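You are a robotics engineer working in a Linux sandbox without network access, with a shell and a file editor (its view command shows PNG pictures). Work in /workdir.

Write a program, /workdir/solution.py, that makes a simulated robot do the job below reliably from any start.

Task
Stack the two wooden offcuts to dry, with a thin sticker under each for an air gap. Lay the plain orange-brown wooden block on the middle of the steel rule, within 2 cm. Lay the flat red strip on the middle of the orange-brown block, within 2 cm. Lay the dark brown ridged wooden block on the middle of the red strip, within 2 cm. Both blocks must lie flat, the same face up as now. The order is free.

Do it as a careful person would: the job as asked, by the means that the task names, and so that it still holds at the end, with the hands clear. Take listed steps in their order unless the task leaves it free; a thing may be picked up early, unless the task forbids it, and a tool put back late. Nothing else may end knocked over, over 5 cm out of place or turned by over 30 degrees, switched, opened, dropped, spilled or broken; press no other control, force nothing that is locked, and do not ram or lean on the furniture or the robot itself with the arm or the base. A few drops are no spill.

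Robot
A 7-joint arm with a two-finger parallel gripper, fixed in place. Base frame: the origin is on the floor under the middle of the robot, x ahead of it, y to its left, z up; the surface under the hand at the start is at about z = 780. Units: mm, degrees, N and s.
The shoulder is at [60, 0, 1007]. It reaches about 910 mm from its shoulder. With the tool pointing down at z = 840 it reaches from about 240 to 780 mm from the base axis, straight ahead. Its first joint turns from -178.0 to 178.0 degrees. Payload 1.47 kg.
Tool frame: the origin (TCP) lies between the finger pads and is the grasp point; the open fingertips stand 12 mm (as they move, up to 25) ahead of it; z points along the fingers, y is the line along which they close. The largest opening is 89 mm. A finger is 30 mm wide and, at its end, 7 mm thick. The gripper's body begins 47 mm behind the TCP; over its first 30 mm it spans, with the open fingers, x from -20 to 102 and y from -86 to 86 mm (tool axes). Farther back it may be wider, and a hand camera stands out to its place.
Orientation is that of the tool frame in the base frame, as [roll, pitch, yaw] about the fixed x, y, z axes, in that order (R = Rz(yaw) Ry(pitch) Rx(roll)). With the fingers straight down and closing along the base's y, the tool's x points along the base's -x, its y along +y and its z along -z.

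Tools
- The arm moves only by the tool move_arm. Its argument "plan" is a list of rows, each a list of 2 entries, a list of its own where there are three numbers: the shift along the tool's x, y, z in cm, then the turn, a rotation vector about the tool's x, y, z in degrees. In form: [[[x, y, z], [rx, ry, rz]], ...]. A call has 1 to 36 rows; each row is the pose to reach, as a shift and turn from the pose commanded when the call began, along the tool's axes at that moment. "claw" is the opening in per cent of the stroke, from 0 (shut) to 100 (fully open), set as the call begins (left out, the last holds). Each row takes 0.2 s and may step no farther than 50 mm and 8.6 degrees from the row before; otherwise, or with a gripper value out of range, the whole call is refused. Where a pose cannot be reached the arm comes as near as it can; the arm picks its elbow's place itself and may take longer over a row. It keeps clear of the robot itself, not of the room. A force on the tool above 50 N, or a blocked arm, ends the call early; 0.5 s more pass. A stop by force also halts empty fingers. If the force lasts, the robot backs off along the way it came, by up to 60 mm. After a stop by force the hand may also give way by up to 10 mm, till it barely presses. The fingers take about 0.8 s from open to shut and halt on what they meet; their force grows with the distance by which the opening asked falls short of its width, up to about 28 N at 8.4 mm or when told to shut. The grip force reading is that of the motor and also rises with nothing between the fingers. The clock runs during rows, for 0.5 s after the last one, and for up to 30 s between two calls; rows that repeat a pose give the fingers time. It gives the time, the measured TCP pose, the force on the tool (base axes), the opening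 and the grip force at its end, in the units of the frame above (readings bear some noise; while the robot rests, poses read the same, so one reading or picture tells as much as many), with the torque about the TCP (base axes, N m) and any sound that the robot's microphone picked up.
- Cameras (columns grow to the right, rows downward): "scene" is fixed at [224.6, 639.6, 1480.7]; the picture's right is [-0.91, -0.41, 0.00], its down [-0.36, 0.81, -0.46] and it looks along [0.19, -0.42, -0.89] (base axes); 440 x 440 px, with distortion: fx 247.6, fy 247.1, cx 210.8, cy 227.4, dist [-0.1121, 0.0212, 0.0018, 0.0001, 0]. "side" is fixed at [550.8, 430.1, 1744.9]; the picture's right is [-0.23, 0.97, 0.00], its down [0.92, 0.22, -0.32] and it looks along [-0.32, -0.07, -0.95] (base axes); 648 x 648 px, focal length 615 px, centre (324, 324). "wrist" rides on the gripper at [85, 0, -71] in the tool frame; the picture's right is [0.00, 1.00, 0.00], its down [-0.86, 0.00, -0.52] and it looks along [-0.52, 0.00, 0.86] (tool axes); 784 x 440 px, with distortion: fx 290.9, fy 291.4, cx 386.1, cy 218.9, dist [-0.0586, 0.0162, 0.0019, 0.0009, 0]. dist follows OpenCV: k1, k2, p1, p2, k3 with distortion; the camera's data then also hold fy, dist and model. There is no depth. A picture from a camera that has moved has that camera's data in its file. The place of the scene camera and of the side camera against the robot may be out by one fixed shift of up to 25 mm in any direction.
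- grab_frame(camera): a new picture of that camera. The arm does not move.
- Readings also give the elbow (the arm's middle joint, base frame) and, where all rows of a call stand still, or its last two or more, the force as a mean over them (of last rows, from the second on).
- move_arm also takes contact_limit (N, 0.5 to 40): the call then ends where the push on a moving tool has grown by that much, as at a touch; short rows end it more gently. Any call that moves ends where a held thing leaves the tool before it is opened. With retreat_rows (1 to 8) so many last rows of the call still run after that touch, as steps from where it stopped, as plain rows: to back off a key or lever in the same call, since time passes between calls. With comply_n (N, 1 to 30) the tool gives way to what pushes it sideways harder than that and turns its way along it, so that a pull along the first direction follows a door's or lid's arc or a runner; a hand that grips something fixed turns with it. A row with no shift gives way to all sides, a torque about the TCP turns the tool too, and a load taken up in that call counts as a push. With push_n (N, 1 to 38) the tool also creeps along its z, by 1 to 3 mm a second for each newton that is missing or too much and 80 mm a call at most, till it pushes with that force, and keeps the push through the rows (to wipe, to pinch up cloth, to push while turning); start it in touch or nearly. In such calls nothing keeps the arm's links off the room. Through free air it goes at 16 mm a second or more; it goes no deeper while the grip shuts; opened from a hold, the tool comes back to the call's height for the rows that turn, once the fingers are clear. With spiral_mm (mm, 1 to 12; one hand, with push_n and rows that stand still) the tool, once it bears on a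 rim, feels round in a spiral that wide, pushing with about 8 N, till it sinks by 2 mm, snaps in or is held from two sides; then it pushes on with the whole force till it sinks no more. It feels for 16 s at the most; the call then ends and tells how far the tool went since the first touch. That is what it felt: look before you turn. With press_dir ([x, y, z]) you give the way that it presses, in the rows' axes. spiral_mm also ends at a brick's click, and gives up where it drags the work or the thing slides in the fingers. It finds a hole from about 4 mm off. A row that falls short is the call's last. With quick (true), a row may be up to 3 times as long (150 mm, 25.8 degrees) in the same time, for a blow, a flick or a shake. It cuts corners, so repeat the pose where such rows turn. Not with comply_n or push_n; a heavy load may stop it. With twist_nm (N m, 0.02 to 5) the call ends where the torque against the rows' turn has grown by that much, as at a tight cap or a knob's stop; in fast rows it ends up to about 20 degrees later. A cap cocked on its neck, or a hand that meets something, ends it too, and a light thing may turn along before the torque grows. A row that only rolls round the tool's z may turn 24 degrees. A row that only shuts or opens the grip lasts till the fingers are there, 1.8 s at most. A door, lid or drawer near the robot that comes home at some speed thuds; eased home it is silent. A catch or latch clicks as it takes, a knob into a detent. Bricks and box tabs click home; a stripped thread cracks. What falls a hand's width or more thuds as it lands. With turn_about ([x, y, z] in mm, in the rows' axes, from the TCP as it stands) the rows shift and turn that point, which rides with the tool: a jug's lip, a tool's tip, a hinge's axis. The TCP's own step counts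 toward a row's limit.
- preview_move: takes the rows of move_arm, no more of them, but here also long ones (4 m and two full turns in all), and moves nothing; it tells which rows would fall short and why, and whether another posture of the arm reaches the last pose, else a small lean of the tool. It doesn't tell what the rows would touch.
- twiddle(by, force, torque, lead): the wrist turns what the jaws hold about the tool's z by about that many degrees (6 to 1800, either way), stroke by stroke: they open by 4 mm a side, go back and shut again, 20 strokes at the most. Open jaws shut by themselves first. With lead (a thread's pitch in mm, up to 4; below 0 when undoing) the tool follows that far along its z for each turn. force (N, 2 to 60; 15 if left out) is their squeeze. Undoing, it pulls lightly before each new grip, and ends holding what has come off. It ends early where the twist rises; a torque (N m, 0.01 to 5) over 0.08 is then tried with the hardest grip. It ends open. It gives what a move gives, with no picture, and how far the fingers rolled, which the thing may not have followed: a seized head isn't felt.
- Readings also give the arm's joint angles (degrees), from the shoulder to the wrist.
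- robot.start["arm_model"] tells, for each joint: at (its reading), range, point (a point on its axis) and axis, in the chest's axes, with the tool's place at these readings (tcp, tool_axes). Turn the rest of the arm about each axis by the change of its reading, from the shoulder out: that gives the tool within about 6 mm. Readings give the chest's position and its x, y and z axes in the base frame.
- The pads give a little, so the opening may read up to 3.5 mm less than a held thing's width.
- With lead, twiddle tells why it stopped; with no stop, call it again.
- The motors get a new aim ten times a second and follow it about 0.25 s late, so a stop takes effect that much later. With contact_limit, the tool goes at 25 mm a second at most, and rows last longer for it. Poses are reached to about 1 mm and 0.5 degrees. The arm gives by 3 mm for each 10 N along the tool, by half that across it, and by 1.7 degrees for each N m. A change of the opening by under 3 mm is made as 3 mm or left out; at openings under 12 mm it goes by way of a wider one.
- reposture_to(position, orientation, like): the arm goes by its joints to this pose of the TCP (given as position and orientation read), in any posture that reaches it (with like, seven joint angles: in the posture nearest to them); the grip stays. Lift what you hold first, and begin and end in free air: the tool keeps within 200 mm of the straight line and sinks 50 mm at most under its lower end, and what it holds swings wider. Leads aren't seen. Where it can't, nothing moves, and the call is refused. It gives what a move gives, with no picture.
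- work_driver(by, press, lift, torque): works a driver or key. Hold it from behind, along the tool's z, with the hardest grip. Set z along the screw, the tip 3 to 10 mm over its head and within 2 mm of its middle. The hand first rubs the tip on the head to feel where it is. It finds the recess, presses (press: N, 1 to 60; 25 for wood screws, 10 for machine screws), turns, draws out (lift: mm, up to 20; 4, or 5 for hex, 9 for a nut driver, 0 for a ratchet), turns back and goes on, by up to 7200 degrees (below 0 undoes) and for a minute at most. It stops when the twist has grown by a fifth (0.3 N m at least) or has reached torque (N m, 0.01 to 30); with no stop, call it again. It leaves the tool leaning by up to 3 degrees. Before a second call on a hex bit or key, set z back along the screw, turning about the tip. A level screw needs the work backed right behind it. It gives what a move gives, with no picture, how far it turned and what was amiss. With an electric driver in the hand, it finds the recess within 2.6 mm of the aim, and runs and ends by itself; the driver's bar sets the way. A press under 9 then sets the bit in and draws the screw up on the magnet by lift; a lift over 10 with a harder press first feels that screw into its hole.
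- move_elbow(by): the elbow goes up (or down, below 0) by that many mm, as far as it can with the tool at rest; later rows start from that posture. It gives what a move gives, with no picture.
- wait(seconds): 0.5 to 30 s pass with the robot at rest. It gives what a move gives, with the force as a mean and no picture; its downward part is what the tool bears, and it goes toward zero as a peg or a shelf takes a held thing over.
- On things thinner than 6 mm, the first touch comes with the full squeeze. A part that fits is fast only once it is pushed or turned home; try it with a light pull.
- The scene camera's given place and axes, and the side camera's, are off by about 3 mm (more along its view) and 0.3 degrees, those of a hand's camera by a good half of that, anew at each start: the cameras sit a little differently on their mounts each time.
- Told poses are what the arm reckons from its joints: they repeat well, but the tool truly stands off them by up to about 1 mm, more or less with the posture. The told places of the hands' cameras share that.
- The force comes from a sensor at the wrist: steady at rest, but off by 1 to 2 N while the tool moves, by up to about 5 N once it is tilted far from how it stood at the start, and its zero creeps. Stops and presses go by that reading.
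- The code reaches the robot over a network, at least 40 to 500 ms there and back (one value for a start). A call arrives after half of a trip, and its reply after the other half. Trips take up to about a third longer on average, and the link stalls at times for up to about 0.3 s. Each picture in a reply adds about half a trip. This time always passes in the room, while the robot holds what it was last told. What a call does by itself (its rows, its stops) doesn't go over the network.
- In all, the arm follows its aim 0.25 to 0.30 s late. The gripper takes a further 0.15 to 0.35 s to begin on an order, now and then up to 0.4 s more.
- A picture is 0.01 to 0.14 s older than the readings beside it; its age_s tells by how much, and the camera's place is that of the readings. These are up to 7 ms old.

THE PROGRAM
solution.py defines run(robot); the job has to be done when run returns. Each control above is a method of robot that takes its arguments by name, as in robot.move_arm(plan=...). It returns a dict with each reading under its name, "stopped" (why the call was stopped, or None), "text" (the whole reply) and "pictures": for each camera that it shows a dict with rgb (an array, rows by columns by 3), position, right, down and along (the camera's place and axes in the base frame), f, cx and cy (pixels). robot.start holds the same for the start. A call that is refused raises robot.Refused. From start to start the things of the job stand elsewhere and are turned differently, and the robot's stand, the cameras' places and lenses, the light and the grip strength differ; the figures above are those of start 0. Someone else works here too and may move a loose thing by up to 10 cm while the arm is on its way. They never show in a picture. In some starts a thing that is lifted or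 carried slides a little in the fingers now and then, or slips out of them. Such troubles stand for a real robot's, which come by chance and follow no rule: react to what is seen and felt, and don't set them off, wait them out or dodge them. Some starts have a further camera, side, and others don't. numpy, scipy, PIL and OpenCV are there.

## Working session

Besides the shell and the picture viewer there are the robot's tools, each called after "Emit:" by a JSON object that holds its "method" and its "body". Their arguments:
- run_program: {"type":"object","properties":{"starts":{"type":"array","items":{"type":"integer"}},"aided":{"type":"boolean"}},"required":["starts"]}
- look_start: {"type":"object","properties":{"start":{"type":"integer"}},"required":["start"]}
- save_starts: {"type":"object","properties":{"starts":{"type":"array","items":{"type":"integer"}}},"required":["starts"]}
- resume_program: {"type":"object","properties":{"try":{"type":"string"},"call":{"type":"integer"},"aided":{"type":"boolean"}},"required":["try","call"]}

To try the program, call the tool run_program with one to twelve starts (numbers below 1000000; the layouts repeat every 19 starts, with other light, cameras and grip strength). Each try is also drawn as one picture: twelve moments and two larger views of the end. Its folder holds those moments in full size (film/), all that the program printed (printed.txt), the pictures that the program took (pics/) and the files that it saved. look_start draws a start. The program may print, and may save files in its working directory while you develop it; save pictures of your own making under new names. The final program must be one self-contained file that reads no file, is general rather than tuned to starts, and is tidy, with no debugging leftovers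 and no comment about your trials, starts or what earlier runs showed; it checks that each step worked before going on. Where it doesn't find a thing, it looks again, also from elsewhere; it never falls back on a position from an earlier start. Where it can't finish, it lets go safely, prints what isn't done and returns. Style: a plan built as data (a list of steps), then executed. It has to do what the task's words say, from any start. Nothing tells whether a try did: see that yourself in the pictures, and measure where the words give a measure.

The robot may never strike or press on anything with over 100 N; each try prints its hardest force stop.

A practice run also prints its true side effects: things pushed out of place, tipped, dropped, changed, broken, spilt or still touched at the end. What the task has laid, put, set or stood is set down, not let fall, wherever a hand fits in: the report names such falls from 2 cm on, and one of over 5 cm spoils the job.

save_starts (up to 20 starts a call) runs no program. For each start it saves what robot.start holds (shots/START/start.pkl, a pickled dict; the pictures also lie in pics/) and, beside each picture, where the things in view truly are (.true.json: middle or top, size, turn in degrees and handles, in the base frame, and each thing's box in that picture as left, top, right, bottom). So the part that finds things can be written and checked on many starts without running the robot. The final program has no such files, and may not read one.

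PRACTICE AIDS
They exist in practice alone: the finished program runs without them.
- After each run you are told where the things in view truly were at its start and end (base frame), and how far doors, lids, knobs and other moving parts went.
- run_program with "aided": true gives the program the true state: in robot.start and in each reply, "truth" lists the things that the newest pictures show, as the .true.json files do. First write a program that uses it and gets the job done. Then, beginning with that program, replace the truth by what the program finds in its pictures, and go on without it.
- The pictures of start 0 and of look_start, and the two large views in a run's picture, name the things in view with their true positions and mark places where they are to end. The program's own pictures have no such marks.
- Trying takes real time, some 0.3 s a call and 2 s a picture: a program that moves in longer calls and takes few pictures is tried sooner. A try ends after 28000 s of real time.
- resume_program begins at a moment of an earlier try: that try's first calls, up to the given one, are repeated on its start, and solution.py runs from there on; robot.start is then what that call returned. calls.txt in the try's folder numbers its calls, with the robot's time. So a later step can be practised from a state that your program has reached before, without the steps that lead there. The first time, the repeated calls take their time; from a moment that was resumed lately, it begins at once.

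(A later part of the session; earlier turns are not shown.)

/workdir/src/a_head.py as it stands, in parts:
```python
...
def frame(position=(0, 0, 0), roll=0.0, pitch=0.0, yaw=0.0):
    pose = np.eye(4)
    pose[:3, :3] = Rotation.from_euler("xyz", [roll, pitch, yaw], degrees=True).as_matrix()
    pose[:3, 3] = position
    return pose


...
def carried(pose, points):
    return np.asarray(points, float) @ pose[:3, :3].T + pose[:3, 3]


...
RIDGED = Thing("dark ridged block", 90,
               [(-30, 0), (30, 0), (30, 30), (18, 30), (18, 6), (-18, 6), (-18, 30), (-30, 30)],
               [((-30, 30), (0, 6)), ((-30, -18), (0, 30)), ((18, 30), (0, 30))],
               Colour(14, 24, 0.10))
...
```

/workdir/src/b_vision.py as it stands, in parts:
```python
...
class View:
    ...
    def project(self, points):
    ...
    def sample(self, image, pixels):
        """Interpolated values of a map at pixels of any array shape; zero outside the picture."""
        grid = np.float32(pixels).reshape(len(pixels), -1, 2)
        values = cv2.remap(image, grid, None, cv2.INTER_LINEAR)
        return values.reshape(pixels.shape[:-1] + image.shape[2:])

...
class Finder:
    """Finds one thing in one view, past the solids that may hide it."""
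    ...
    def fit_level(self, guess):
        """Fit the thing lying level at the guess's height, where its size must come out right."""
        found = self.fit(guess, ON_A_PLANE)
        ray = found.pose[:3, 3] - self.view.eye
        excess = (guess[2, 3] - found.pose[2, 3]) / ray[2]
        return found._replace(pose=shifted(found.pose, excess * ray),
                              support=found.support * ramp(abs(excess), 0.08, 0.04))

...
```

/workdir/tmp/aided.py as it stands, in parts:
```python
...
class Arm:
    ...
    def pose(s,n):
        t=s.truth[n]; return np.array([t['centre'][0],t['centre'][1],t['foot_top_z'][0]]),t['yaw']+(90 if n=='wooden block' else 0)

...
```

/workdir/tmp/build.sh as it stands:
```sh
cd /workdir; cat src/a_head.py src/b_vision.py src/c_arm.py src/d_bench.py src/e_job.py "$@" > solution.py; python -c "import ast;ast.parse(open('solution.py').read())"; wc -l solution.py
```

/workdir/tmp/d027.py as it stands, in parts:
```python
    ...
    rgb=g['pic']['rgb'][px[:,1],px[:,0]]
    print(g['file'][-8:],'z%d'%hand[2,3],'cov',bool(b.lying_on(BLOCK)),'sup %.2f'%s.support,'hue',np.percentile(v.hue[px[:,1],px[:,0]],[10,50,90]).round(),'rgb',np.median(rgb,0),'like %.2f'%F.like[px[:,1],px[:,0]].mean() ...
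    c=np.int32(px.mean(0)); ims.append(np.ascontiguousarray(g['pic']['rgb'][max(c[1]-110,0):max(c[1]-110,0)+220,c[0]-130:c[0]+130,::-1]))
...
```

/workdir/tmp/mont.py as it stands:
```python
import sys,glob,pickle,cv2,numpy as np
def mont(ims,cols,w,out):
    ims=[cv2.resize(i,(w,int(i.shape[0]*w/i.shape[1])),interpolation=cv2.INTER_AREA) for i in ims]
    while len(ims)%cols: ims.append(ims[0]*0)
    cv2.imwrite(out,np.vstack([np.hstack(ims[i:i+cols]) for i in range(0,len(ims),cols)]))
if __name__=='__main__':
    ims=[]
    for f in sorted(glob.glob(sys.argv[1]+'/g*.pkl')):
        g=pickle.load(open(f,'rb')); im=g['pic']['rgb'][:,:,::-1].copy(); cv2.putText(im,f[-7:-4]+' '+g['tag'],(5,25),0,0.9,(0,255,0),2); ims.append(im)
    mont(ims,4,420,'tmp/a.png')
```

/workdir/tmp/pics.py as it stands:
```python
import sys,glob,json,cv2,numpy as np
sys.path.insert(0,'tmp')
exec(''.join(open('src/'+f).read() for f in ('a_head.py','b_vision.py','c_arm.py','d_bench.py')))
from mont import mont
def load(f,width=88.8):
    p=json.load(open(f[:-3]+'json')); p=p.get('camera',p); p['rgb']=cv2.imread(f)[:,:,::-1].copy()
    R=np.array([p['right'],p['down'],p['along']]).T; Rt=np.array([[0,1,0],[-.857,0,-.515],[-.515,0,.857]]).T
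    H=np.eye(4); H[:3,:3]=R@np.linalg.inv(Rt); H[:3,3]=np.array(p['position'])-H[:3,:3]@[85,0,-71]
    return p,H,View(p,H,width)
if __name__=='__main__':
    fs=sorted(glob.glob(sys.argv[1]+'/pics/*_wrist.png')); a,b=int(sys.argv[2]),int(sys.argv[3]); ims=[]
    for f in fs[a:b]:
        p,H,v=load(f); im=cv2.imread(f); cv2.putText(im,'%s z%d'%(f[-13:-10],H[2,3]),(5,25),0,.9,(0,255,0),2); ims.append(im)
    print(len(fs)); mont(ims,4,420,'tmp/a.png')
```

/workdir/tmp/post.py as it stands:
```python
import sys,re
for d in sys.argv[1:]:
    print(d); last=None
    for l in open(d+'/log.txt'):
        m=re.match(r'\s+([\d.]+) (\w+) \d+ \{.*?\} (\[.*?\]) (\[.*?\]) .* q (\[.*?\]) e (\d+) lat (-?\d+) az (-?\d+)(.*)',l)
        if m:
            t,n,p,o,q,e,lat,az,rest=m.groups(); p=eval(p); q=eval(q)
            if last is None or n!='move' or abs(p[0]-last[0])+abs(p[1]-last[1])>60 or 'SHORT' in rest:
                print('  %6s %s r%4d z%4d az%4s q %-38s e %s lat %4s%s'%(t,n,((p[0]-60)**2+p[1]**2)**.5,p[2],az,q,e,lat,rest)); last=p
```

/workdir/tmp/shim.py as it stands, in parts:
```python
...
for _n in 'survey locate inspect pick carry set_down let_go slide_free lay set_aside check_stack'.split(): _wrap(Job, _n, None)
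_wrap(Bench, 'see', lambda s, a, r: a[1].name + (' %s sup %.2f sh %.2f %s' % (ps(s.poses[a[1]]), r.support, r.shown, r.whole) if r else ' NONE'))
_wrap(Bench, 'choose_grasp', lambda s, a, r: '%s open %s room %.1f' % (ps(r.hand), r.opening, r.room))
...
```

```bash
cd /workdir && python tmp/post.py runs/032_*
```

```text
runs/032_start1035
     3.2 repo r 469 z1100 az  54 q [31, -22, 19, 125, 11, 52, -8]         e 1297 lat   41 
    10.5 repo r 470 z1100 az  94 q [75, -21, 16, 124, 8, 52, -6]          e 1298 lat   32 
    16.8 repo r 470 z1100 az  14 q [-13, -23, 23, 124, 13, 52, -10]       e 1296 lat   49 
    21.7 repo r 469 z1099 az -26 q [-1, -22, -21, 125, -12, 52, 9]        e 1296 lat  -46 
    29.3 move r 381 z 970 az  43 q [36, -17, 7, 134, 2, 63, -16]          e 1302 lat   11 
    33.7 move r 541 z 894 az  88 q [64, 20, 27, 106, -11, 56, -40]        e 1267 lat  -37 
    54.0 move r 380 z 842 az  44 q [41, -6, 2, 146, 1, 39, -15]           e 1304 lat    1 
    68.3 move r 493 z 862 az   8 q [22, 12, -15, 120, 4, 48, -40]         e 1282 lat   15 
    88.0 move r 402 z 832 az  28 q [32, 0, -4, 141, 1, 39, -30]           e 1300 lat    0 
    90.5 move r 381 z 853 az  43 q [39, -6, 5, 144, 0, 42, -15]           e 1304 lat    3 
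   103.7 move r 568 z 890 az  34 q [33, 23, 2, 100, -1, 57, -10]          e 1256 lat   -3 
   120.0 move r 511 z 837 az  35 q [38, 18, -2, 117, 1, 45, 21]           e 1270 lat    3 
   123.8 move r 381 z 856 az  43 q [45, -7, -2, 145, 0, 42, 75]           e 1304 lat   -1 
runs/032_start1051
     3.7 repo r 470 z1100 az -47 q [-72, -22, 21, 124, 12, 52, -9]        e 1297 lat   45 
    10.8 repo r 469 z1100 az  -7 q [21, -23, -23, 124, -13, 52, 10]       e 1296 lat  -49 
    17.8 repo r 469 z1099 az -87 q [-113, -22, 22, 124, 12, 52, -10]      e 1296 lat   48 
    21.6 repo r 470 z1099 az  34 q [7, -22, 23, 124, 13, 52, -9]          e 1296 lat   49 
    27.4 repo r 470 z1099 az-127 q [-102, -22, -20, 124, -12, 52, 9]      e 1297 lat  -43 
    30.7 repo r 469 z1100 az  15 q [-13, -23, 24, 124, 14, 52, -10]       e 1296 lat   51 
    37.6 move r 568 z 894 az  52 q [13, 31, 47, 98, -26, 62, -21]         e 1240 lat  -84 
    57.4 move r 426 z 843 az  16 q [-5, 3, 21, 136, -2, 41, 21]           e 1297 lat   -5 
    72.7 move r 587 z 861 az -49 q [-38, 29, -12, 96, 8, 56, -54]         e 1238 lat   22 
    89.3 move r 627 z 845 az -54 q [-46, 38, -11, 84, 8, 58, -68]         e 1206 lat   22 
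   108.1 move r 406 z 831 az  -1 q [-6, 1, 4, 141, 0, 38, 3]              e 1299 lat   -1 
   111.5 move r 427 z 853 az  16 q [3, 2, 12, 135, 0, 43, 20]             e 1298 lat   -2 
   126.0 move r 559 z 890 az -15 q [-13, 21, -2, 102, 1, 57, -16]         e 1261 lat    4 
   144.0 move r 458 z 837 az  -4 q [-18, 9, 14, 130, -3, 41, -86]         e 1288 lat  -11 
   146.9 move r 427 z 856 az  16 q [-7, 2, 23, 135, -1, 43, -69]          e 1299 lat   -3 
runs/032_start1054
     3.9 repo r 470 z1100 az  -6 q [21, -23, -23, 124, -13, 52, 10]       e 1296 lat  -48 
    10.1 repo r 470 z1099 az  34 q [8, -22, 22, 124, 13, 52, -9]          e 1296 lat   49 
    16.7 repo r 469 z1099 az -46 q [-72, -23, 22, 125, 13, 52, -10]       e 1296 lat   48 
    23.6 repo r 470 z1100 az  74 q [47, -23, 23, 124, 13, 52, -10]        e 1296 lat   50 
    31.1 repo r 470 z1100 az -86 q [-114, -22, 23, 124, 13, 52, -10]      e 1296 lat   50 
    37.4 repo r 470 z1100 az  44 q [17, -23, 23, 124, 13, 52, -10]        e 1296 lat   50 
    39.6 move r 380 z 971 az  44 q [19, -19, 23, 134, 8, 64, -20]         e 1300 lat   39 
    44.5 move r 545 z 893 az  88 q [50, 25, 44, 105, -20, 59, -33]        e 1257 lat  -69 
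    62.8 move r 382 z 843 az  44 q [26, -6, 18, 146, 3, 39, -15]          e 1303 lat    9 
    75.8 move r 493 z 863 az   8 q [9, 12, -1, 120, 0, 48, -37]           e 1283 lat    1 
    93.4 move r 400 z 832 az  29 q [19, 0, 10, 142, 1, 38, -29]           e 1300 lat    1 
    95.5 move r 380 z 855 az  45 q [26, -8, 18, 145, 4, 41, -16]          e 1304 lat   12 
   106.9 move r 568 z 889 az  35 q [23, 23, 13, 100, -6, 57, -6]          e 1256 lat  -20 
   121.4 move r 510 z 837 az  36 q [28, 17, 8, 118, -4, 45, 26]           e 1271 lat  -12 
   124.9 move r 380 z 858 az  45 q [35, -7, 10, 145, 0, 42, 77]           e 1304 lat    6 
runs/032_start1055
     3.7 repo r 469 z1099 az  22 q [45, -22, -19, 124, -11, 52, 8]        e 1297 lat  -40 
    10.2 repo r 470 z1100 az  62 q [37, -22, 21, 124, 12, 52, -9]         e 1297 lat   45 
    15.9 repo r 470 z1100 az -18 q [9, -22, -22, 124, -13, 52, 10]        e 1296 lat  -48 
    21.9 repo r 469 z1099 az 102 q [91, -21, 10, 125, 5, 51, -4]          e 1299 lat   20 
    28.1 repo r 470 z1099 az -58 q [-32, -22, -22, 124, -12, 52, 9]       e 1297 lat  -46 
    33.0 repo r 470 z1099 az  45 q [19, -22, 22, 124, 12, 52, -9]         e 1296 lat   47 
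    40.1 move r 680 z 894 az  75 q [56, 54, 38, 56, -31, 78, -48]         e 1145 lat  -54 
    59.0 move r 448 z 842 az  47 q [23, 7, 24, 131, -4, 42, 4]            e 1292 lat  -14 
    74.2 move r 565 z 863 az   5 q [1, 24, 4, 102, -3, 53, -38]           e 1253 lat   -7 
    90.2 move r 601 z1043 az   7 q [3, 27, 6, 69, -2, 85, -36]            e 1246 lat   -7 
    93.2 move r 628 z 862 az  -2 q [-4, 36, 3, 83, -2, 60, -46]           e 1212 lat   -6 
   111.6 move r 503 z 831 az  15 q [7, 17, 8, 120, -4, 44, -28]           e 1272 lat  -10 
   133.3 move r 422 z 847 az  30 q [14, 1, 16, 137, 0, 41, -16]           e 1299 lat   -2 
   135.5 move r 410 z 854 az  44 q [21, -2, 23, 139, 1, 42, -3]           e 1301 lat    3 
   147.4 move r 572 z 889 az  31 q [17, 24, 16, 99, -8, 58, -8]           e 1253 lat  -26 
   184.1 move r 440 z 856 az  44 q [6, 5, 38, 132, -4, 44, -89]           e 1296 lat  -15 
```

```bash
cd /workdir && python tmp/pics.py runs/029_start1052 12 44 && cat runs/029_start1052/printed.txt
```

```text
41
Trying again: a move was stopped in row 5: the held thing left the tool.
Trying again: the fingers missed the red strip.
The stack is built.
```

View /workdir/tmp/a.png

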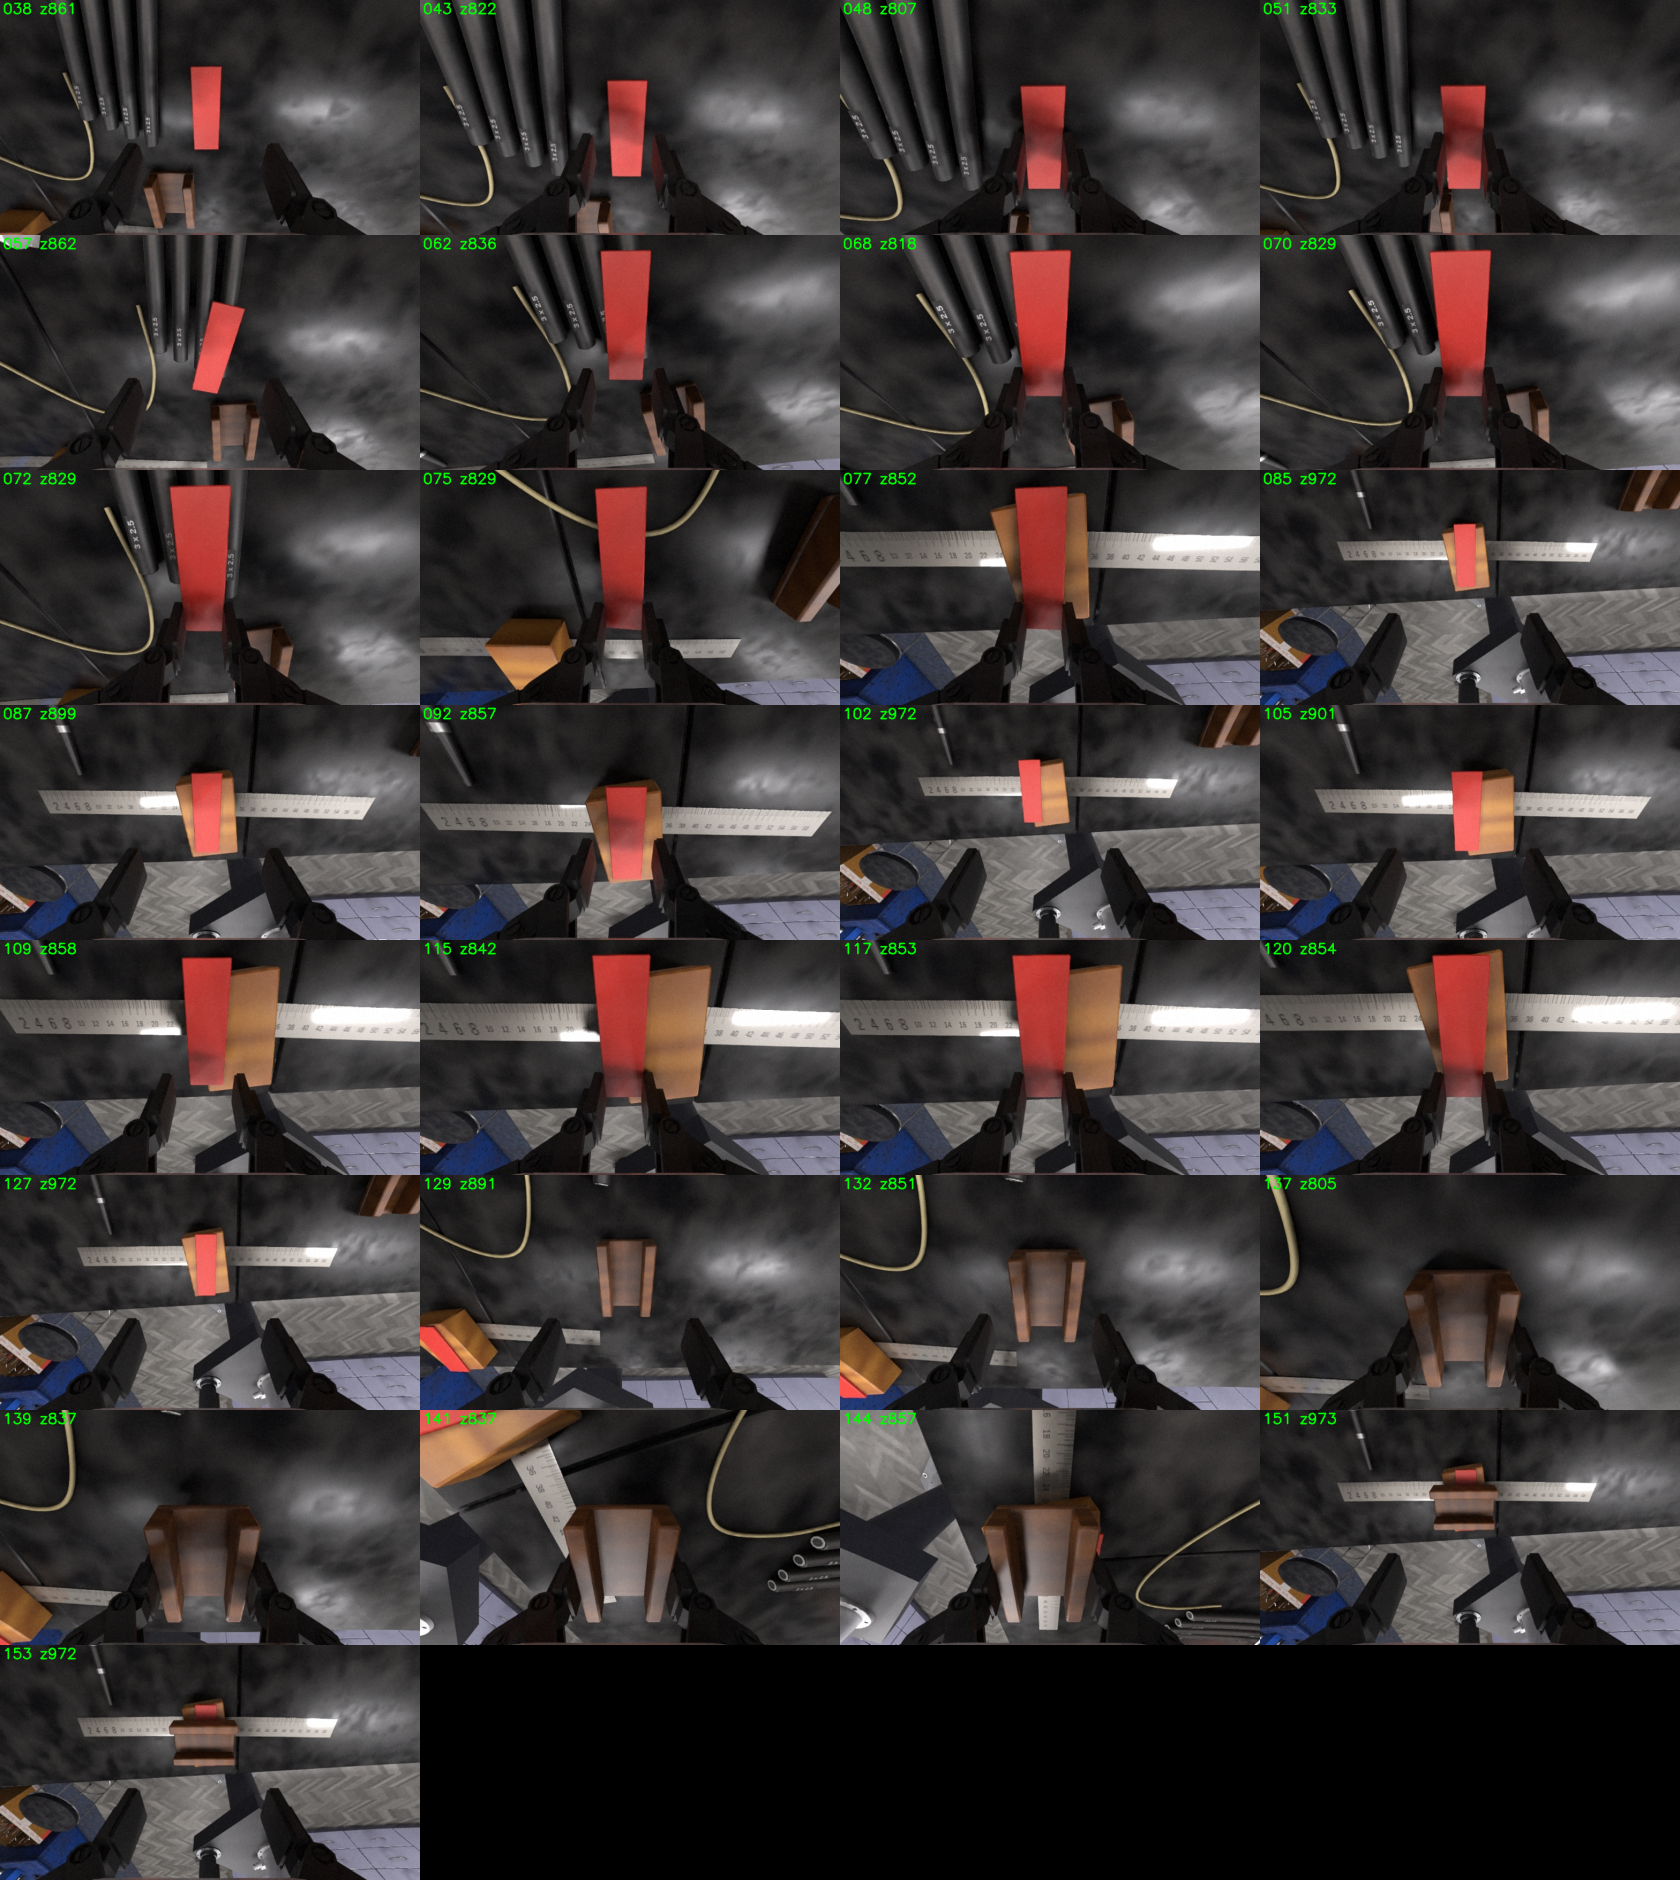

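```bash
cd /workdir && sh tmp/build.sh && awk 'length>100' solution.py; grep -n -i -E "truth|pickle|open\(|trial" solution.py; cp solution.py tmp/solution_033.py; rm -rf src_bak_033; cp -r src src_bak_033; md5sum solution.py
```

```text
1207 solution.py
8035fecb636c15f1b0ca716d4ff600cc  solution.py
```

Emit:
{"method": "run_program", "body": {"starts": [1060,1061,1062,1063,1064,1065,1066,1067,1068,1069,1070,1071]}}

```text
start 1060: the program ran to its end; ended at 155 s after 97 calls; force stops 0; side effects: none; picture: runs/033_start1060/film.png
truly, at the start (base frame, mm): wooden block middle [144.0, 638.0, 797.0], turned 45.0 degrees; steel rule middle [253.0, 420.0, 781.0], turned -48.0 degrees; insulation strip middle [421.0, 230.0, 781.0], turned 45.0 degrees; tag stand middle [371.0, 413.0, 795.0], turned 45.0 degrees; marker pen middle [266.0, 637.0, 785.0], turned 42.0 degrees; hand micrometer middle [80.0, 780.0, 788.0], turned 33.0 degrees
truly, at the end (base frame, mm): wooden block middle [255.0, 419.0, 799.0], turned -48.0 degrees; steel rule middle [253.0, 420.0, 781.0], turned -48.0 degrees; insulation strip middle [257.0, 418.0, 818.0], turned 42.0 degrees; tag stand middle [255.0, 418.0, 834.0], turned 132.0 degrees; marker pen middle [266.0, 637.0, 785.0], turned 42.0 degrees; charger lead middle [501.0, 649.0, 785.0]; hand micrometer middle [80.0, 780.0, 788.0], turned 33.0 degrees
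truly, parts that move: register cupboard right door turns from 0 (shut) to 105 (open) degrees: 0 at the start, 0 to 0 on the way, 0 at the end; stationery cupboard left door turns from 0 (shut) to 105 (open) degrees: 0 at the start, 0 to 0 on the way, 0 at the end; hand micrometer thimble turns from 0 (shut) to 360 (open) degrees: -0 at the start, -0 to -0 on the way, -0 at the end; water bath thermostat dial turns from 0 (shut) to 180 (open) degrees: -0 at the start, -0 to -0 on the way, -0 at the end; water bath power switch turns from 0 (shut) to 50 (open) degrees: -0 at the start, -0 to -0 on the way, -0 at the end
The stack is built.

start 1061: the program ran to its end; ended at 141 s after 83 calls; force stops 0; side effects: none; picture: runs/033_start1061/film.png
truly, at the start (base frame, mm): wooden block middle [132.0, 745.0, 797.0], turned 45.0 degrees; steel rule middle [252.0, 484.0, 781.0], turned -49.0 degrees; insulation strip middle [656.0, 182.0, 781.0], turned 45.0 degrees; tag stand middle [491.0, 368.0, 795.0], turned 45.0 degrees
truly, at the end (base frame, mm): wooden block middle [254.0, 483.0, 799.0], turned -50.0 degrees; steel rule middle [252.0, 484.0, 781.0], turned -49.0 degrees; insulation strip middle [256.0, 483.0, 818.0], turned 41.0 degrees; tag stand middle [259.0, 482.0, 834.0], turned 131.0 degrees; marker pen middle [231.0, 672.0, 785.0], turned 42.0 degrees; charger lead middle [465.0, 685.0, 785.0]; black cable cutting middle [623.0, 574.0, 788.0], turned 38.0 degrees; black cable cutting middle [630.0, 550.0, 788.0], turned 38.0 degrees; black cable cutting middle [637.0, 527.0, 788.0], turned 38.0 degrees; bent wire middle [585.0, 725.0, 795.0], turned 45.0 degrees; hand micrometer middle [45.0, 815.0, 788.0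], turned 33.0 degrees; black cable cutting middle [645.0, 504.0, 788.0], turned 38.0 degrees
truly, parts that move: hand micrometer thimble turns from 0 (shut) to 360 (open) degrees: -0 at the start, -0 to -0 on the way, -0 at the end; register cupboard right door turns from 0 (shut) to 105 (open) degrees: 0 at the start, 0 to 0 on the way, 0 at the end
Trying again: the orange-brown block was no longer where it had been.
The stack is built.

start 1062: the program ran to its end; ended at 135 s after 74 calls; force stops 0; side effects: none; picture: runs/033_start1062/film.png
truly, at the start (base frame, mm): wooden block middle [-2.0, 719.0, 797.0], turned 45.0 degrees; steel rule middle [288.0, 519.0, 781.0], turned -49.0 degrees; insulation strip middle [530.0, 185.0, 781.0], turned 45.0 degrees; tag stand middle [513.0, 416.0, 795.0], turned 45.0 degrees; black cable cutting middle [680.0, 539.0, 788.0], turned 38.0 degrees; black cable cutting middle [673.0, 562.0, 788.0], turned 38.0 degrees; black cable cutting middle [665.0, 586.0, 788.0], turned 38.0 degrees
truly, at the end (base frame, mm): wooden block middle [287.0, 519.0, 799.0], turned -49.0 degrees; steel rule middle [288.0, 519.0, 781.0], turned -49.0 degrees; insulation strip middle [288.0, 520.0, 818.0], turned 41.0 degrees; tag stand middle [288.0, 521.0, 834.0], turned 130.0 degrees; marker pen middle [266.0, 707.0, 785.0], turned 42.0 degrees; charger lead middle [500.0, 720.0, 785.0]; black cable cutting middle [659.0, 609.0, 788.0], turned 38.0 degrees; black cable cutting middle [665.0, 586.0, 788.0], turned 38.0 degrees; black cable cutting middle [673.0, 562.0, 788.0], turned 38.0 degrees; bent wire middle [620.0, 761.0, 795.0], turned 45.0 degrees; hand micrometer middle [80.0, 851.0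, 788.0], turned 33.0 degrees; black cable cutting middle [680.0, 539.0, 788.0], turned 38.0 degrees
truly, parts that move: hand micrometer thimble turns from 0 (shut) to 360 (open) degrees: -0 at the start, -0 to -0 on the way, -0 at the end; water bath thermostat dial turns from 0 (shut) to 180 (open) degrees: -0 at the start, -0 to -0 on the way, -0 at the end; register cupboard left door turns from 0 (shut) to 105 (open) degrees: 0 at the start, 0 to 0 on the way, 0 at the end; register cupboard right door turns from 0 (shut) to 105 (open) degrees: 0 at the start, 0 to 0 on the way, 0 at the end; stationery cupboard left door turns from 0 (shut) to 105 (open) degrees: 0 at the start, 0 to 0 on the way, 0 at the end
The stack is built.

start 1063: the program ran to its end; ended at 135 s after 75 calls; force stops 0; side effects: none; picture: runs/033_start1063/film.png
truly, at the start (base frame, mm): wooden block middle [64.0, 581.0, 797.0], turned 45.0 degrees; steel rule middle [261.0, 487.0, 781.0], turned 135.0 degrees; insulation strip middle [688.0, 190.0, 781.0], turned 45.0 degrees; tag stand middle [564.0, 338.0, 795.0], turned 45.0 degrees; marker pen middle [301.0, 601.0, 785.0], turned 42.0 degrees; hand micrometer middle [116.0, 745.0, 788.0], turned 33.0 degrees
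truly, at the end (base frame, mm): wooden block middle [261.0, 486.0, 799.0], turned -45.0 degrees; steel rule middle [261.0, 487.0, 781.0], turned 135.0 degrees; insulation strip middle [263.0, 486.0, 818.0], turned 46.0 degrees; tag stand middle [263.0, 481.0, 834.0], turned -44.0 degrees; marker pen middle [301.0, 601.0, 785.0], turned 42.0 degrees; hand micrometer middle [116.0, 745.0, 788.0], turned 33.0 degrees; charger lead middle [536.0, 614.0, 785.0]; hand micrometer thimble middle [153.0, 795.0, 789.0], turned to -0.0 degrees (shut 0.0, open 360.0)
truly, parts that move: hand micrometer thimble turns from 0 (shut) to 360 (open) degrees: -0 at the start, -0 to -0 on the way, -0 at the end; register cupboard left door turns from 0 (shut) to 105 (open) degrees: 0 at the start, 0 to 0 on the way, 0 at the end; register cupboard right door turns from 0 (shut) to 105 (open) degrees: 0 at the start, 0 to 0 on the way, 0 at the end; stationery cupboard left door turns from 0 (shut) to 105 (open) degrees: 0 at the start, 0 to 0 on the way, 0 at the end
The stack is built.

start 1064: the program ran to its end; ended at 136 s after 68 calls; force stops 0; side effects: none; picture: runs/033_start1064/film.png
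truly, at the start (base frame, mm): wooden block middle [91.0, 605.0, 797.0], turned 45.0 degrees; steel rule middle [323.0, 413.0, 781.0], turned -49.0 degrees; insulation strip middle [636.0, 247.0, 781.0], turned 45.0 degrees; tag stand middle [558.0, 281.0, 795.0], turned 45.0 degrees; marker pen middle [301.0, 601.0, 785.0], turned 42.0 degrees; charger lead middle [536.0, 614.0, 785.0]; black cable cutting middle [715.0, 433.0, 788.0], turned 38.0 degrees; black cable cutting middle [708.0, 456.0, 788.0], turned 38.0 degrees; black cable cutting middle [701.0, 479.0, 788.0], turned 38.0 degrees; black cable cutting middle [694.0, 503.0, 788.0], turned 38.0 degrees; bent wire middle [656.0, 655.0, 795.0], turned 45.0 degrees
truly, at the end (base frame, mm): wooden block middle [321.0, 416.0, 799.0], turned -49.0 degrees; steel rule middle [323.0, 413.0, 781.0], turned -49.0 degrees; insulation strip middle [321.0, 419.0, 818.0], turned 41.0 degrees; tag stand middle [318.0, 421.0, 834.0], turned 131.0 degrees; marker pen middle [301.0, 601.0, 785.0], turned 42.0 degrees; charger lead middle [536.0, 614.0, 785.0]; black cable cutting middle [694.0, 503.0, 788.0], turned 38.0 degrees; black cable cutting middle [701.0, 479.0, 788.0], turned 38.0 degrees; hand micrometer middle [116.0, 745.0, 788.0], turned 33.0 degrees; black cable cutting middle [708.0, 456.0, 788.0], turned 38.0 degrees; bent wire middle [656.0, 655.0, 795.0], turned 45.0 degrees; black cable cutting middle [715.0, 433.0, 788.0], turned 38.0 degrees
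truly, parts that move: hand micrometer thimble turns from 0 (shut) to 360 (open) degrees: -0 at the start, -0 to -0 on the way, -0 at the end
The stack is built.

start 1065: the program ran to its end; ended at 146 s after 81 calls; force stops 0; side effects: none; picture: runs/033_start1065/film.png
truly, at the start (base frame, mm): wooden block middle [-1.0, 625.0, 797.0], turned 45.0 degrees; steel rule middle [217.0, 448.0, 781.0], turned -49.0 degrees; insulation strip middle [602.0, 115.0, 781.0], turned 45.0 degrees; tag stand middle [420.0, 267.0, 795.0], turned 45.0 degrees; black cable cutting middle [609.0, 469.0, 788.0], turned 38.0 degrees; black cable cutting middle [602.0, 491.0, 788.0], turned 38.0 degrees; black cable cutting middle [595.0, 515.0, 788.0], turned 38.0 degrees
truly, at the end (base frame, mm): wooden block middle [217.0, 449.0, 799.0], turned -49.0 degrees; steel rule middle [217.0, 448.0, 781.0], turned -49.0 degrees; insulation strip middle [217.0, 448.0, 818.0], turned 41.0 degrees; tag stand middle [216.0, 448.0, 834.0], turned 131.0 degrees; marker pen middle [195.0, 637.0, 785.0], turned 42.0 degrees; charger lead middle [430.0, 649.0, 785.0]; black cable cutting middle [588.0, 538.0, 788.0], turned 38.0 degrees; black cable cutting middle [595.0, 515.0, 788.0], turned 38.0 degrees; black cable cutting middle [602.0, 491.0, 788.0], turned 38.0 degrees; bent wire middle [550.0, 690.0, 795.0], turned 45.0 degrees; hand micrometer middle [10.0, 780.0, 788.0], turned 33.0 degrees; black cable cutting middle [609.0, 469.0, 788.0], turned 38.0 degrees
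truly, parts that move: hand micrometer thimble turns from 0 (shut) to 360 (open) degrees: -0 at the start, -0 to -0 on the way, -0 at the end
The stack is built.

start 1066: the program ran to its end; ended at 161 s after 99 calls; force stops 0; side effects: none; picture: runs/033_start1066/film.png
truly, at the start (base frame, mm): wooden block middle [20.0, 697.0, 797.0], turned 45.0 degrees; steel rule middle [252.0, 484.0, 781.0], turned -49.0 degrees; insulation strip middle [618.0, 290.0, 781.0], turned 45.0 degrees; tag stand middle [481.0, 392.0, 795.0], turned 45.0 degrees; marker pen middle [231.0, 672.0, 785.0], turned 42.0 degrees
truly, at the end (base frame, mm): wooden block middle [251.0, 484.0, 799.0], turned -49.0 degrees; steel rule middle [252.0, 484.0, 781.0], turned -49.0 degrees; insulation strip middle [251.0, 485.0, 818.0], turned 41.0 degrees; tag stand middle [481.0, 392.0, 795.0], turned 45.0 degrees; marker pen middle [231.0, 672.0, 785.0], turned 42.0 degrees
truly, parts that move: hand micrometer thimble turns from 0 (shut) to 360 (open) degrees: -0 at the start, -0 to -0 on the way, -0 at the end
Trying again: could not see the dark ridged block.
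Stopped: could not find the dark ridged block. Not done: lay the dark ridged block on the red strip; check the stack.

start 1067: the program ran to its end; ended at 134 s after 74 calls; force stops 0; side effects: none; picture: runs/033_start1067/film.png
truly, at the start (base frame, mm): wooden block middle [323.0, 506.0, 797.0], turned 45.0 degrees; steel rule middle [346.0, 308.0, 781.0], turned 145.0 degrees; insulation strip middle [681.0, 307.0, 781.0], turned 45.0 degrees; tag stand middle [399.0, 423.0, 795.0], turned 45.0 degrees; marker pen middle [301.0, 601.0, 785.0], turned 42.0 degrees
truly, at the end (base frame, mm): wooden block middle [347.0, 309.0, 799.0], turned -35.0 degrees; steel rule middle [346.0, 308.0, 781.0], turned 145.0 degrees; insulation strip middle [347.0, 309.0, 818.0], turned 55.0 degrees; tag stand middle [349.0, 306.0, 834.0], turned -35.0 degrees; marker pen middle [301.0, 601.0, 785.0], turned 42.0 degrees; charger lead middle [536.0, 614.0, 785.0]; black cable cutting middle [716.0, 433.0, 788.0], turned 38.0 degrees; black cable cutting middle [708.0, 456.0, 788.0], turned 38.0 degrees; black cable cutting middle [701.0, 479.0, 788.0], turned 38.0 degrees; black cable cutting middle [694.0, 503.0, 788.0], turned 38.0 degrees
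The stack is built.

start 1068: the program ran to its end; ended at 143 s after 93 calls; force stops 0; side effects: none; picture: runs/033_start1068/film.png
truly, at the start (base frame, mm): wooden block middle [93.0, 564.0, 797.0], turned 45.0 degrees; steel rule middle [448.0, 288.0, 781.0], turned -49.0 degrees; insulation strip middle [662.0, 335.0, 781.0], turned 45.0 degrees; tag stand middle [532.0, 336.0, 795.0], turned 45.0 degrees; black cable cutting middle [680.0, 469.0, 788.0], turned 38.0 degrees; black cable cutting middle [673.0, 491.0, 788.0], turned 38.0 degrees; black cable cutting middle [666.0, 515.0, 788.0], turned 38.0 degrees; black cable cutting middle [659.0, 538.0, 788.0], turned 38.0 degrees
truly, at the end (base frame, mm): wooden block middle [449.0, 289.0, 799.0], turned -49.0 degrees; steel rule middle [448.0, 288.0, 781.0], turned -49.0 degrees; insulation strip middle [449.0, 291.0, 818.0], turned 40.0 degrees; tag stand middle [450.0, 287.0, 834.0], turned 131.0 degrees; black cable cutting middle [680.0, 469.0, 788.0], turned 38.0 degrees; black cable cutting middle [674.0, 490.0, 788.0], turned 39.0 degrees; black cable cutting middle [668.0, 511.0, 788.0], turned 41.0 degrees; black cable cutting middle [662.0, 532.0, 788.0], turned 42.0 degrees; charger lead middle [501.0, 649.0, 785.0]; marker pen middle [266.0, 637.0, 785.0], turned 42.0 degrees
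truly, parts that move: hand micrometer thimble turns from 0 (shut) to 360 (open) degrees: -0 at the start, -0 to -0 on the way, -0 at the end
Trying again: the orange-brown block slid down to the fingertips.
The stack is built.

start 1069: the program ran to its end; ended at 118 s after 72 calls; force stops 0; side effects: none; picture: runs/033_start1069/film.png
truly, at the start (base frame, mm): wooden block middle [265.0, 538.0, 797.0], turned 45.0 degrees; steel rule middle [352.0, 352.0, 781.0], turned -47.0 degrees; insulation strip middle [580.0, 212.0, 781.0], turned 45.0 degrees; tag stand middle [486.0, 339.0, 795.0], turned 45.0 degrees
truly, at the end (base frame, mm): wooden block middle [354.0, 352.0, 799.0], turned -47.0 degrees; steel rule middle [352.0, 352.0, 781.0], turned -47.0 degrees; insulation strip middle [356.0, 353.0, 818.0], turned 43.0 degrees; tag stand middle [356.0, 353.0, 834.0], turned 133.0 degrees; marker pen middle [301.0, 672.0, 785.0], turned 42.0 degrees; charger lead middle [536.0, 685.0, 785.0]; black cable cutting middle [716.0, 504.0, 788.0], turned 38.0 degrees; black cable cutting middle [708.0, 527.0, 788.0], turned 38.0 degrees; black cable cutting middle [701.0, 550.0, 788.0], turned 38.0 degrees; black cable cutting middle [694.0, 574.0, 788.0], turned 38.0 degrees
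truly, parts that move: hand micrometer thimble turns from 0 (shut) to 360 (open) degrees: -0 at the start, -0 to -0 on the way, -0 at the end; register cupboard key turns from 0 (shut) to 90 (open) degrees: -0 at the start, -0 to -0 on the way, -0 at the end; register cupboard right door turns from 0 (shut) to 105 (open) degrees: 0 at the start, 0 to 0 on the way, 0 at the end; stationery cupboard left door turns from 0 (shut) to 105 (open) degrees: 0 at the start, 0 to 0 on the way, 0 at the end
The stack is built.

start 1070: the program ran to its end; ended at 152 s after 77 calls; force stops 0; side effects: none; picture: runs/033_start1070/film.png
truly, at the start (base frame, mm): wooden block middle [406.0, 451.0, 797.0], turned 0.0 degrees; steel rule middle [471.0, 114.0, 781.0], turned -94.0 degrees; insulation strip middle [450.0, -443.0, 781.0], turned 0.0 degrees; tag stand middle [597.0, -149.0, 795.0], turned 0.0 degrees
truly, at the end (base frame, mm): wooden block middle [470.0, 114.0, 799.0], turned -94.0 degrees; steel rule middle [471.0, 114.0, 781.0], turned -94.0 degrees; insulation strip middle [469.0, 115.0, 818.0], turned -5.0 degrees; tag stand middle [469.0, 116.0, 834.0], turned 85.0 degrees; marker pen middle [588.0, 262.0, 785.0], turned -3.0 degrees; charger lead middle [763.0, 105.0, 785.0]; black cable cutting middle [796.0, -85.0, 788.0], turned -7.0 degrees; black cable cutting middle [785.0, -107.0, 788.0], turned -7.0 degrees; black cable cutting middle [773.0, -128.0, 788.0], turned -7.0 degrees; bent wire middle [877.0, 49.0, 795.0], turned 0.0 degrees; hand micrometer middle [558.0, 495.0, 788.0], turned -12.0 degrees; black cable cutting middle [762.0, -149.0, 788.0], turned -7.0 degrees
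truly, parts that move: hand micrometer thimble turns from 0 (shut) to 360 (open) degrees: -0 at the start, -0 to -0 on the way, -0 at the end; water bath thermostat dial turns from 0 (shut) to 180 (open) degrees: -0 at the start, -0 to -0 on the way, -0 at the end; register cupboard key turns from 0 (shut) to 90 (open) degrees: -0 at the start, -0 to -0 on the way, -0 at the end; register cupboard right door turns from 0 (shut) to 105 (open) degrees: 0 at the start, 0 to 0 on the way, 0 at the end; stationery cupboard right door turns from 0 (shut) to 105 (open) degrees: 0 at the start, 0 to 0 on the way, 0 at the end
The stack is built.

start 1071: the program ran to its end; ended at 168 s after 100 calls; force stops 0; side effects: none; picture: runs/033_start1071/film.png
truly, at the start (base frame, mm): wooden block middle [33.0, 597.0, 797.0], turned 45.0 degrees; steel rule middle [252.0, 484.0, 781.0], turned -49.0 degrees; insulation strip middle [638.0, 423.0, 781.0], turned 45.0 degrees; tag stand middle [510.0, 363.0, 795.0], turned 45.0 degrees
truly, at the end (base frame, mm): wooden block middle [252.0, 486.0, 799.0], turned -49.0 degrees; steel rule middle [253.0, 484.0, 781.0], turned -49.0 degrees; insulation strip middle [254.0, 490.0, 818.0], turned 41.0 degrees; tag stand middle [256.0, 491.0, 834.0], turned 131.0 degrees; marker pen middle [231.0, 672.0, 785.0], turned 42.0 degrees; charger lead middle [465.0, 685.0, 785.0]; black cable cutting middle [623.0, 574.0, 788.0], turned 38.0 degrees; black cable cutting middle [630.0, 550.0, 788.0], turned 38.0 degrees; black cable cutting middle [637.0, 527.0, 788.0], turned 38.0 degrees; bent wire middle [585.0, 725.0, 795.0], turned 45.0 degrees; hand micrometer middle [45.0, 815.0, 788.0],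 turned 33.0 degrees; black cable cutting middle [645.0, 504.0, 788.0], turned 38.0 degrees
truly, parts that move: hand micrometer thimble turns from 0 (shut) to 360 (open) degrees: -0 at the start, -0 to -0 on the way, -0 at the end
Trying again: a move was stopped in row 8: the held thing left the tool.
Trying again: there was no room for the fingers beside the red strip.
The stack is built.
```

```bash
cd /workdir && ls runs/033_start1066/pics | grep -c wrist.png; python - <<'E'
import sys,glob,cv2,numpy as np
sys.path.insert(0,'tmp')
from pics import *
from mont import mont
fs=sorted(glob.glob('runs/033_start1066/pics/*_wrist.png'))
ims=[]
truth=frame((481,392,780),yaw=45)
for i,f in enumerate(fs):
    p,H,v=load(f)
    fd=Finder(v,RIDGED); s=fd.fit_level(truth)
    px=v.project(carried(s.pose,RIDGED.inner_points)); ok=v.sample(fd.clear,px)>0.9; px=np.int32(px[ok])
    if len(px)>3:
        print(i,f[-13:-10],'z',int(H[2,3]),'sup %.2f sh %.2f'%(s.support,s.shown),s.whole,s.pose[:2,3].round(),'hue',np.percentile(v.hue[px[:,1],px[:,0]],[10,50,90]).round(),'sat',np.percentile(v.saturation[px[:,1],px[:,0]],[10,50,90]).round(2),'rgb',np.median(p['rgb'][px[:,1],px[:,0]],axis=0),'like %.2f'%fd.like[px[:,1],px[:,0]].mean())
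        im=cv2.imread(f); cv2.putText(im,'%s z%d'%(f[-13:-10],H[2,3]),(5,25),0,.9,(0,255,0),2); ims.append(im)
mont(ims[:3]+ims[-18:][:6],3,520,'tmp/a.png')
E
```

```text
40
0 000 z 1090 sup 0.69 sh 1.00 True [480. 389.] hue [22. 25. 27.] sat [0.38 0.43 0.54] rgb [54. 29. 16.] like 0.89
1 002 z 1100 sup 0.71 sh 1.00 True [478. 391.] hue [22. 25. 26.] sat [0.38 0.45 0.58] rgb [65. 33. 21.] like 0.90
2 006 z 1100 sup 0.49 sh 1.00 True [479. 392.] hue [25. 26. 26.] sat [0.35 0.39 0.43] rgb [136.  83.  54.] like 0.83
3 010 z 1100 sup 0.25 sh 1.00 True [481. 390.] hue [26. 27. 28.] sat [0.36 0.44 0.53] rgb [89. 50. 27.] like 0.73
4 013 z 1100 sup 0.74 sh 1.00 True [479. 391.] hue [23. 25. 26.] sat [0.38 0.46 0.58] rgb [66. 36. 20.] like 0.90
5 016 z 1100 sup 0.24 sh 1.00 True [480. 391.] hue [26. 27. 28.] sat [0.32 0.38 0.41] rgb [155.  96.  65.] like 0.73
6 020 z 1100 sup 0.31 sh 1.00 True [480. 391.] hue [26. 26. 27.] sat [0.36 0.43 0.53] rgb [104.  58.  31.] like 0.75
7 023 z 1100 sup 0.95 sh 0.39 False [477. 391.] hue [23. 24. 24.] sat [0.35 0.45 0.56] rgb [65. 35. 19.] like 0.99
8 026 z 1100 sup 0.83 sh 1.00 True [479. 392.] hue [21. 22. 23.] sat [0.33 0.37 0.4 ] rgb [141.  84.  55.] like 1.00
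9 030 z 1099 sup 0.89 sh 0.46 False [479. 391.] hue [23. 24. 25.] sat [0.34 0.42 0.5 ] rgb [87.  46.5 25. ] like 0.98
10 033 z 971 sup 0.40 sh 0.48 False [479. 392.] hue [23. 26. 29.] sat [0.28 0.44 0.55] rgb [59.5 29.5 16.5] like 0.79
16 056 z 972 sup 0.42 sh 0.51 False [479. 392.] hue [22. 26. 29.] sat [0.29 0.45 0.56] rgb [56. 32. 15.] like 0.79
17 059 z 865 sup 0.40 sh 1.00 True [480. 392.] hue [25. 26. 27.] sat [0.38 0.43 0.52] rgb [84. 42. 21.] like 0.79
18 064 z 820 sup 0.39 sh 0.51 True [481. 393.] hue [19. 20. 21.] sat [0.47 0.54 0.61] rgb [80. 47. 29.] like 1.00
19 069 z 804 sup 0.75 sh 0.23 False [481. 393.] hue [19. 20. 21.] sat [0.39 0.56 0.6 ] rgb [75. 39. 20.] like 1.00
20 071 z 830 sup 0.43 sh 0.69 True [482. 392.] hue [25. 26. 27.] sat [0.36 0.44 0.51] rgb [81.5 44.  21.5] like 0.82
21 073 z 832 sup 0.40 sh 0.47 False [481. 391.] hue [24. 26. 27.] sat [0.35 0.44 0.53] rgb [84.  47.  30.5] like 0.80
22 076 z 832 sup 0.63 sh 0.26 False [478. 392.] hue [21. 24. 30.] sat [0.28 0.5  0.55] rgb [38. 17.  6.] like 0.78
25 088 z 972 sup 0.44 sh 0.51 False [479. 392.] hue [23. 25. 29.] sat [0.28 0.42 0.56] rgb [62. 32. 15.] like 0.80
26 090 z 889 sup 0.22 sh 1.00 True [479. 392.] hue [26. 27. 28.] sat [0.32 0.37 0.44] rgb [121.  77.  52.] like 0.73
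27 092 z 1069 sup 0.31 sh 1.00 True [478. 391.] hue [26. 27. 27.] sat [0.32 0.37 0.4 ] rgb [134.  82.  56.] like 0.75
28 095 z 951 sup 0.17 sh 1.00 True [479. 391.] hue [25. 27. 29.] sat [0.28 0.35 0.55] rgb [114.  76.  52.] like 0.72
29 097 z 949 sup 0.22 sh 1.00 True [480. 392.] hue [26. 27. 28.] sat [0.32 0.38 0.52] rgb [104.  66.  47.] like 0.71
30 100 z 1100 sup 0.73 sh 1.00 True [478. 391.] hue [22. 25. 26.] sat [0.38 0.45 0.58] rgb [66. 34. 18.] like 0.91
31 102 z 889 sup 0.09 sh 1.00 True [479. 392.] hue [26. 27. 30.] sat [0.27 0.34 0.44] rgb [153.  97.  69.] like 0.66
32 105 z 1070 sup 0.16 sh 1.00 True [478. 391.] hue [26. 27. 29.] sat [0.29 0.34 0.38] rgb [141.  91.  63.] like 0.69
33 107 z 950 sup 0.17 sh 1.00 True [479. 391.] hue [24. 27. 29.] sat [0.28 0.35 0.54] rgb [106.  67.  49.] like 0.72
34 110 z 950 sup 0.29 sh 1.00 True [480. 392.] hue [26. 27. 28.] sat [0.34 0.39 0.52] rgb [118.  73.  53.] like 0.74
35 112 z 890 sup 0.09 sh 1.00 True [479. 392.] hue [26. 27. 30.] sat [0.28 0.34 0.44] rgb [149.  95.  68.] like 0.66
36 114 z 1070 sup 0.15 sh 1.00 True [478. 391.] hue [26. 27. 29.] sat [0.28 0.34 0.37] rgb [158. 101.  72.] like 0.68
37 117 z 950 sup 0.15 sh 1.00 True [479. 391.] hue [25. 27. 29.] sat [0.28 0.35 0.54] rgb [112.  71.  52.] like 0.72
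38 119 z 950 sup 0.30 sh 1.00 True [480. 392.] hue [26. 27. 27.] sat [0.33 0.39 0.53] rgb [111.  68.  49.] like 0.74
39 121 z 1100 sup 0.71 sh 1.00 True [478. 391.] hue [23. 25. 26.] sat [0.38 0.46 0.58] rgb [69. 37. 20.] like 0.91
```

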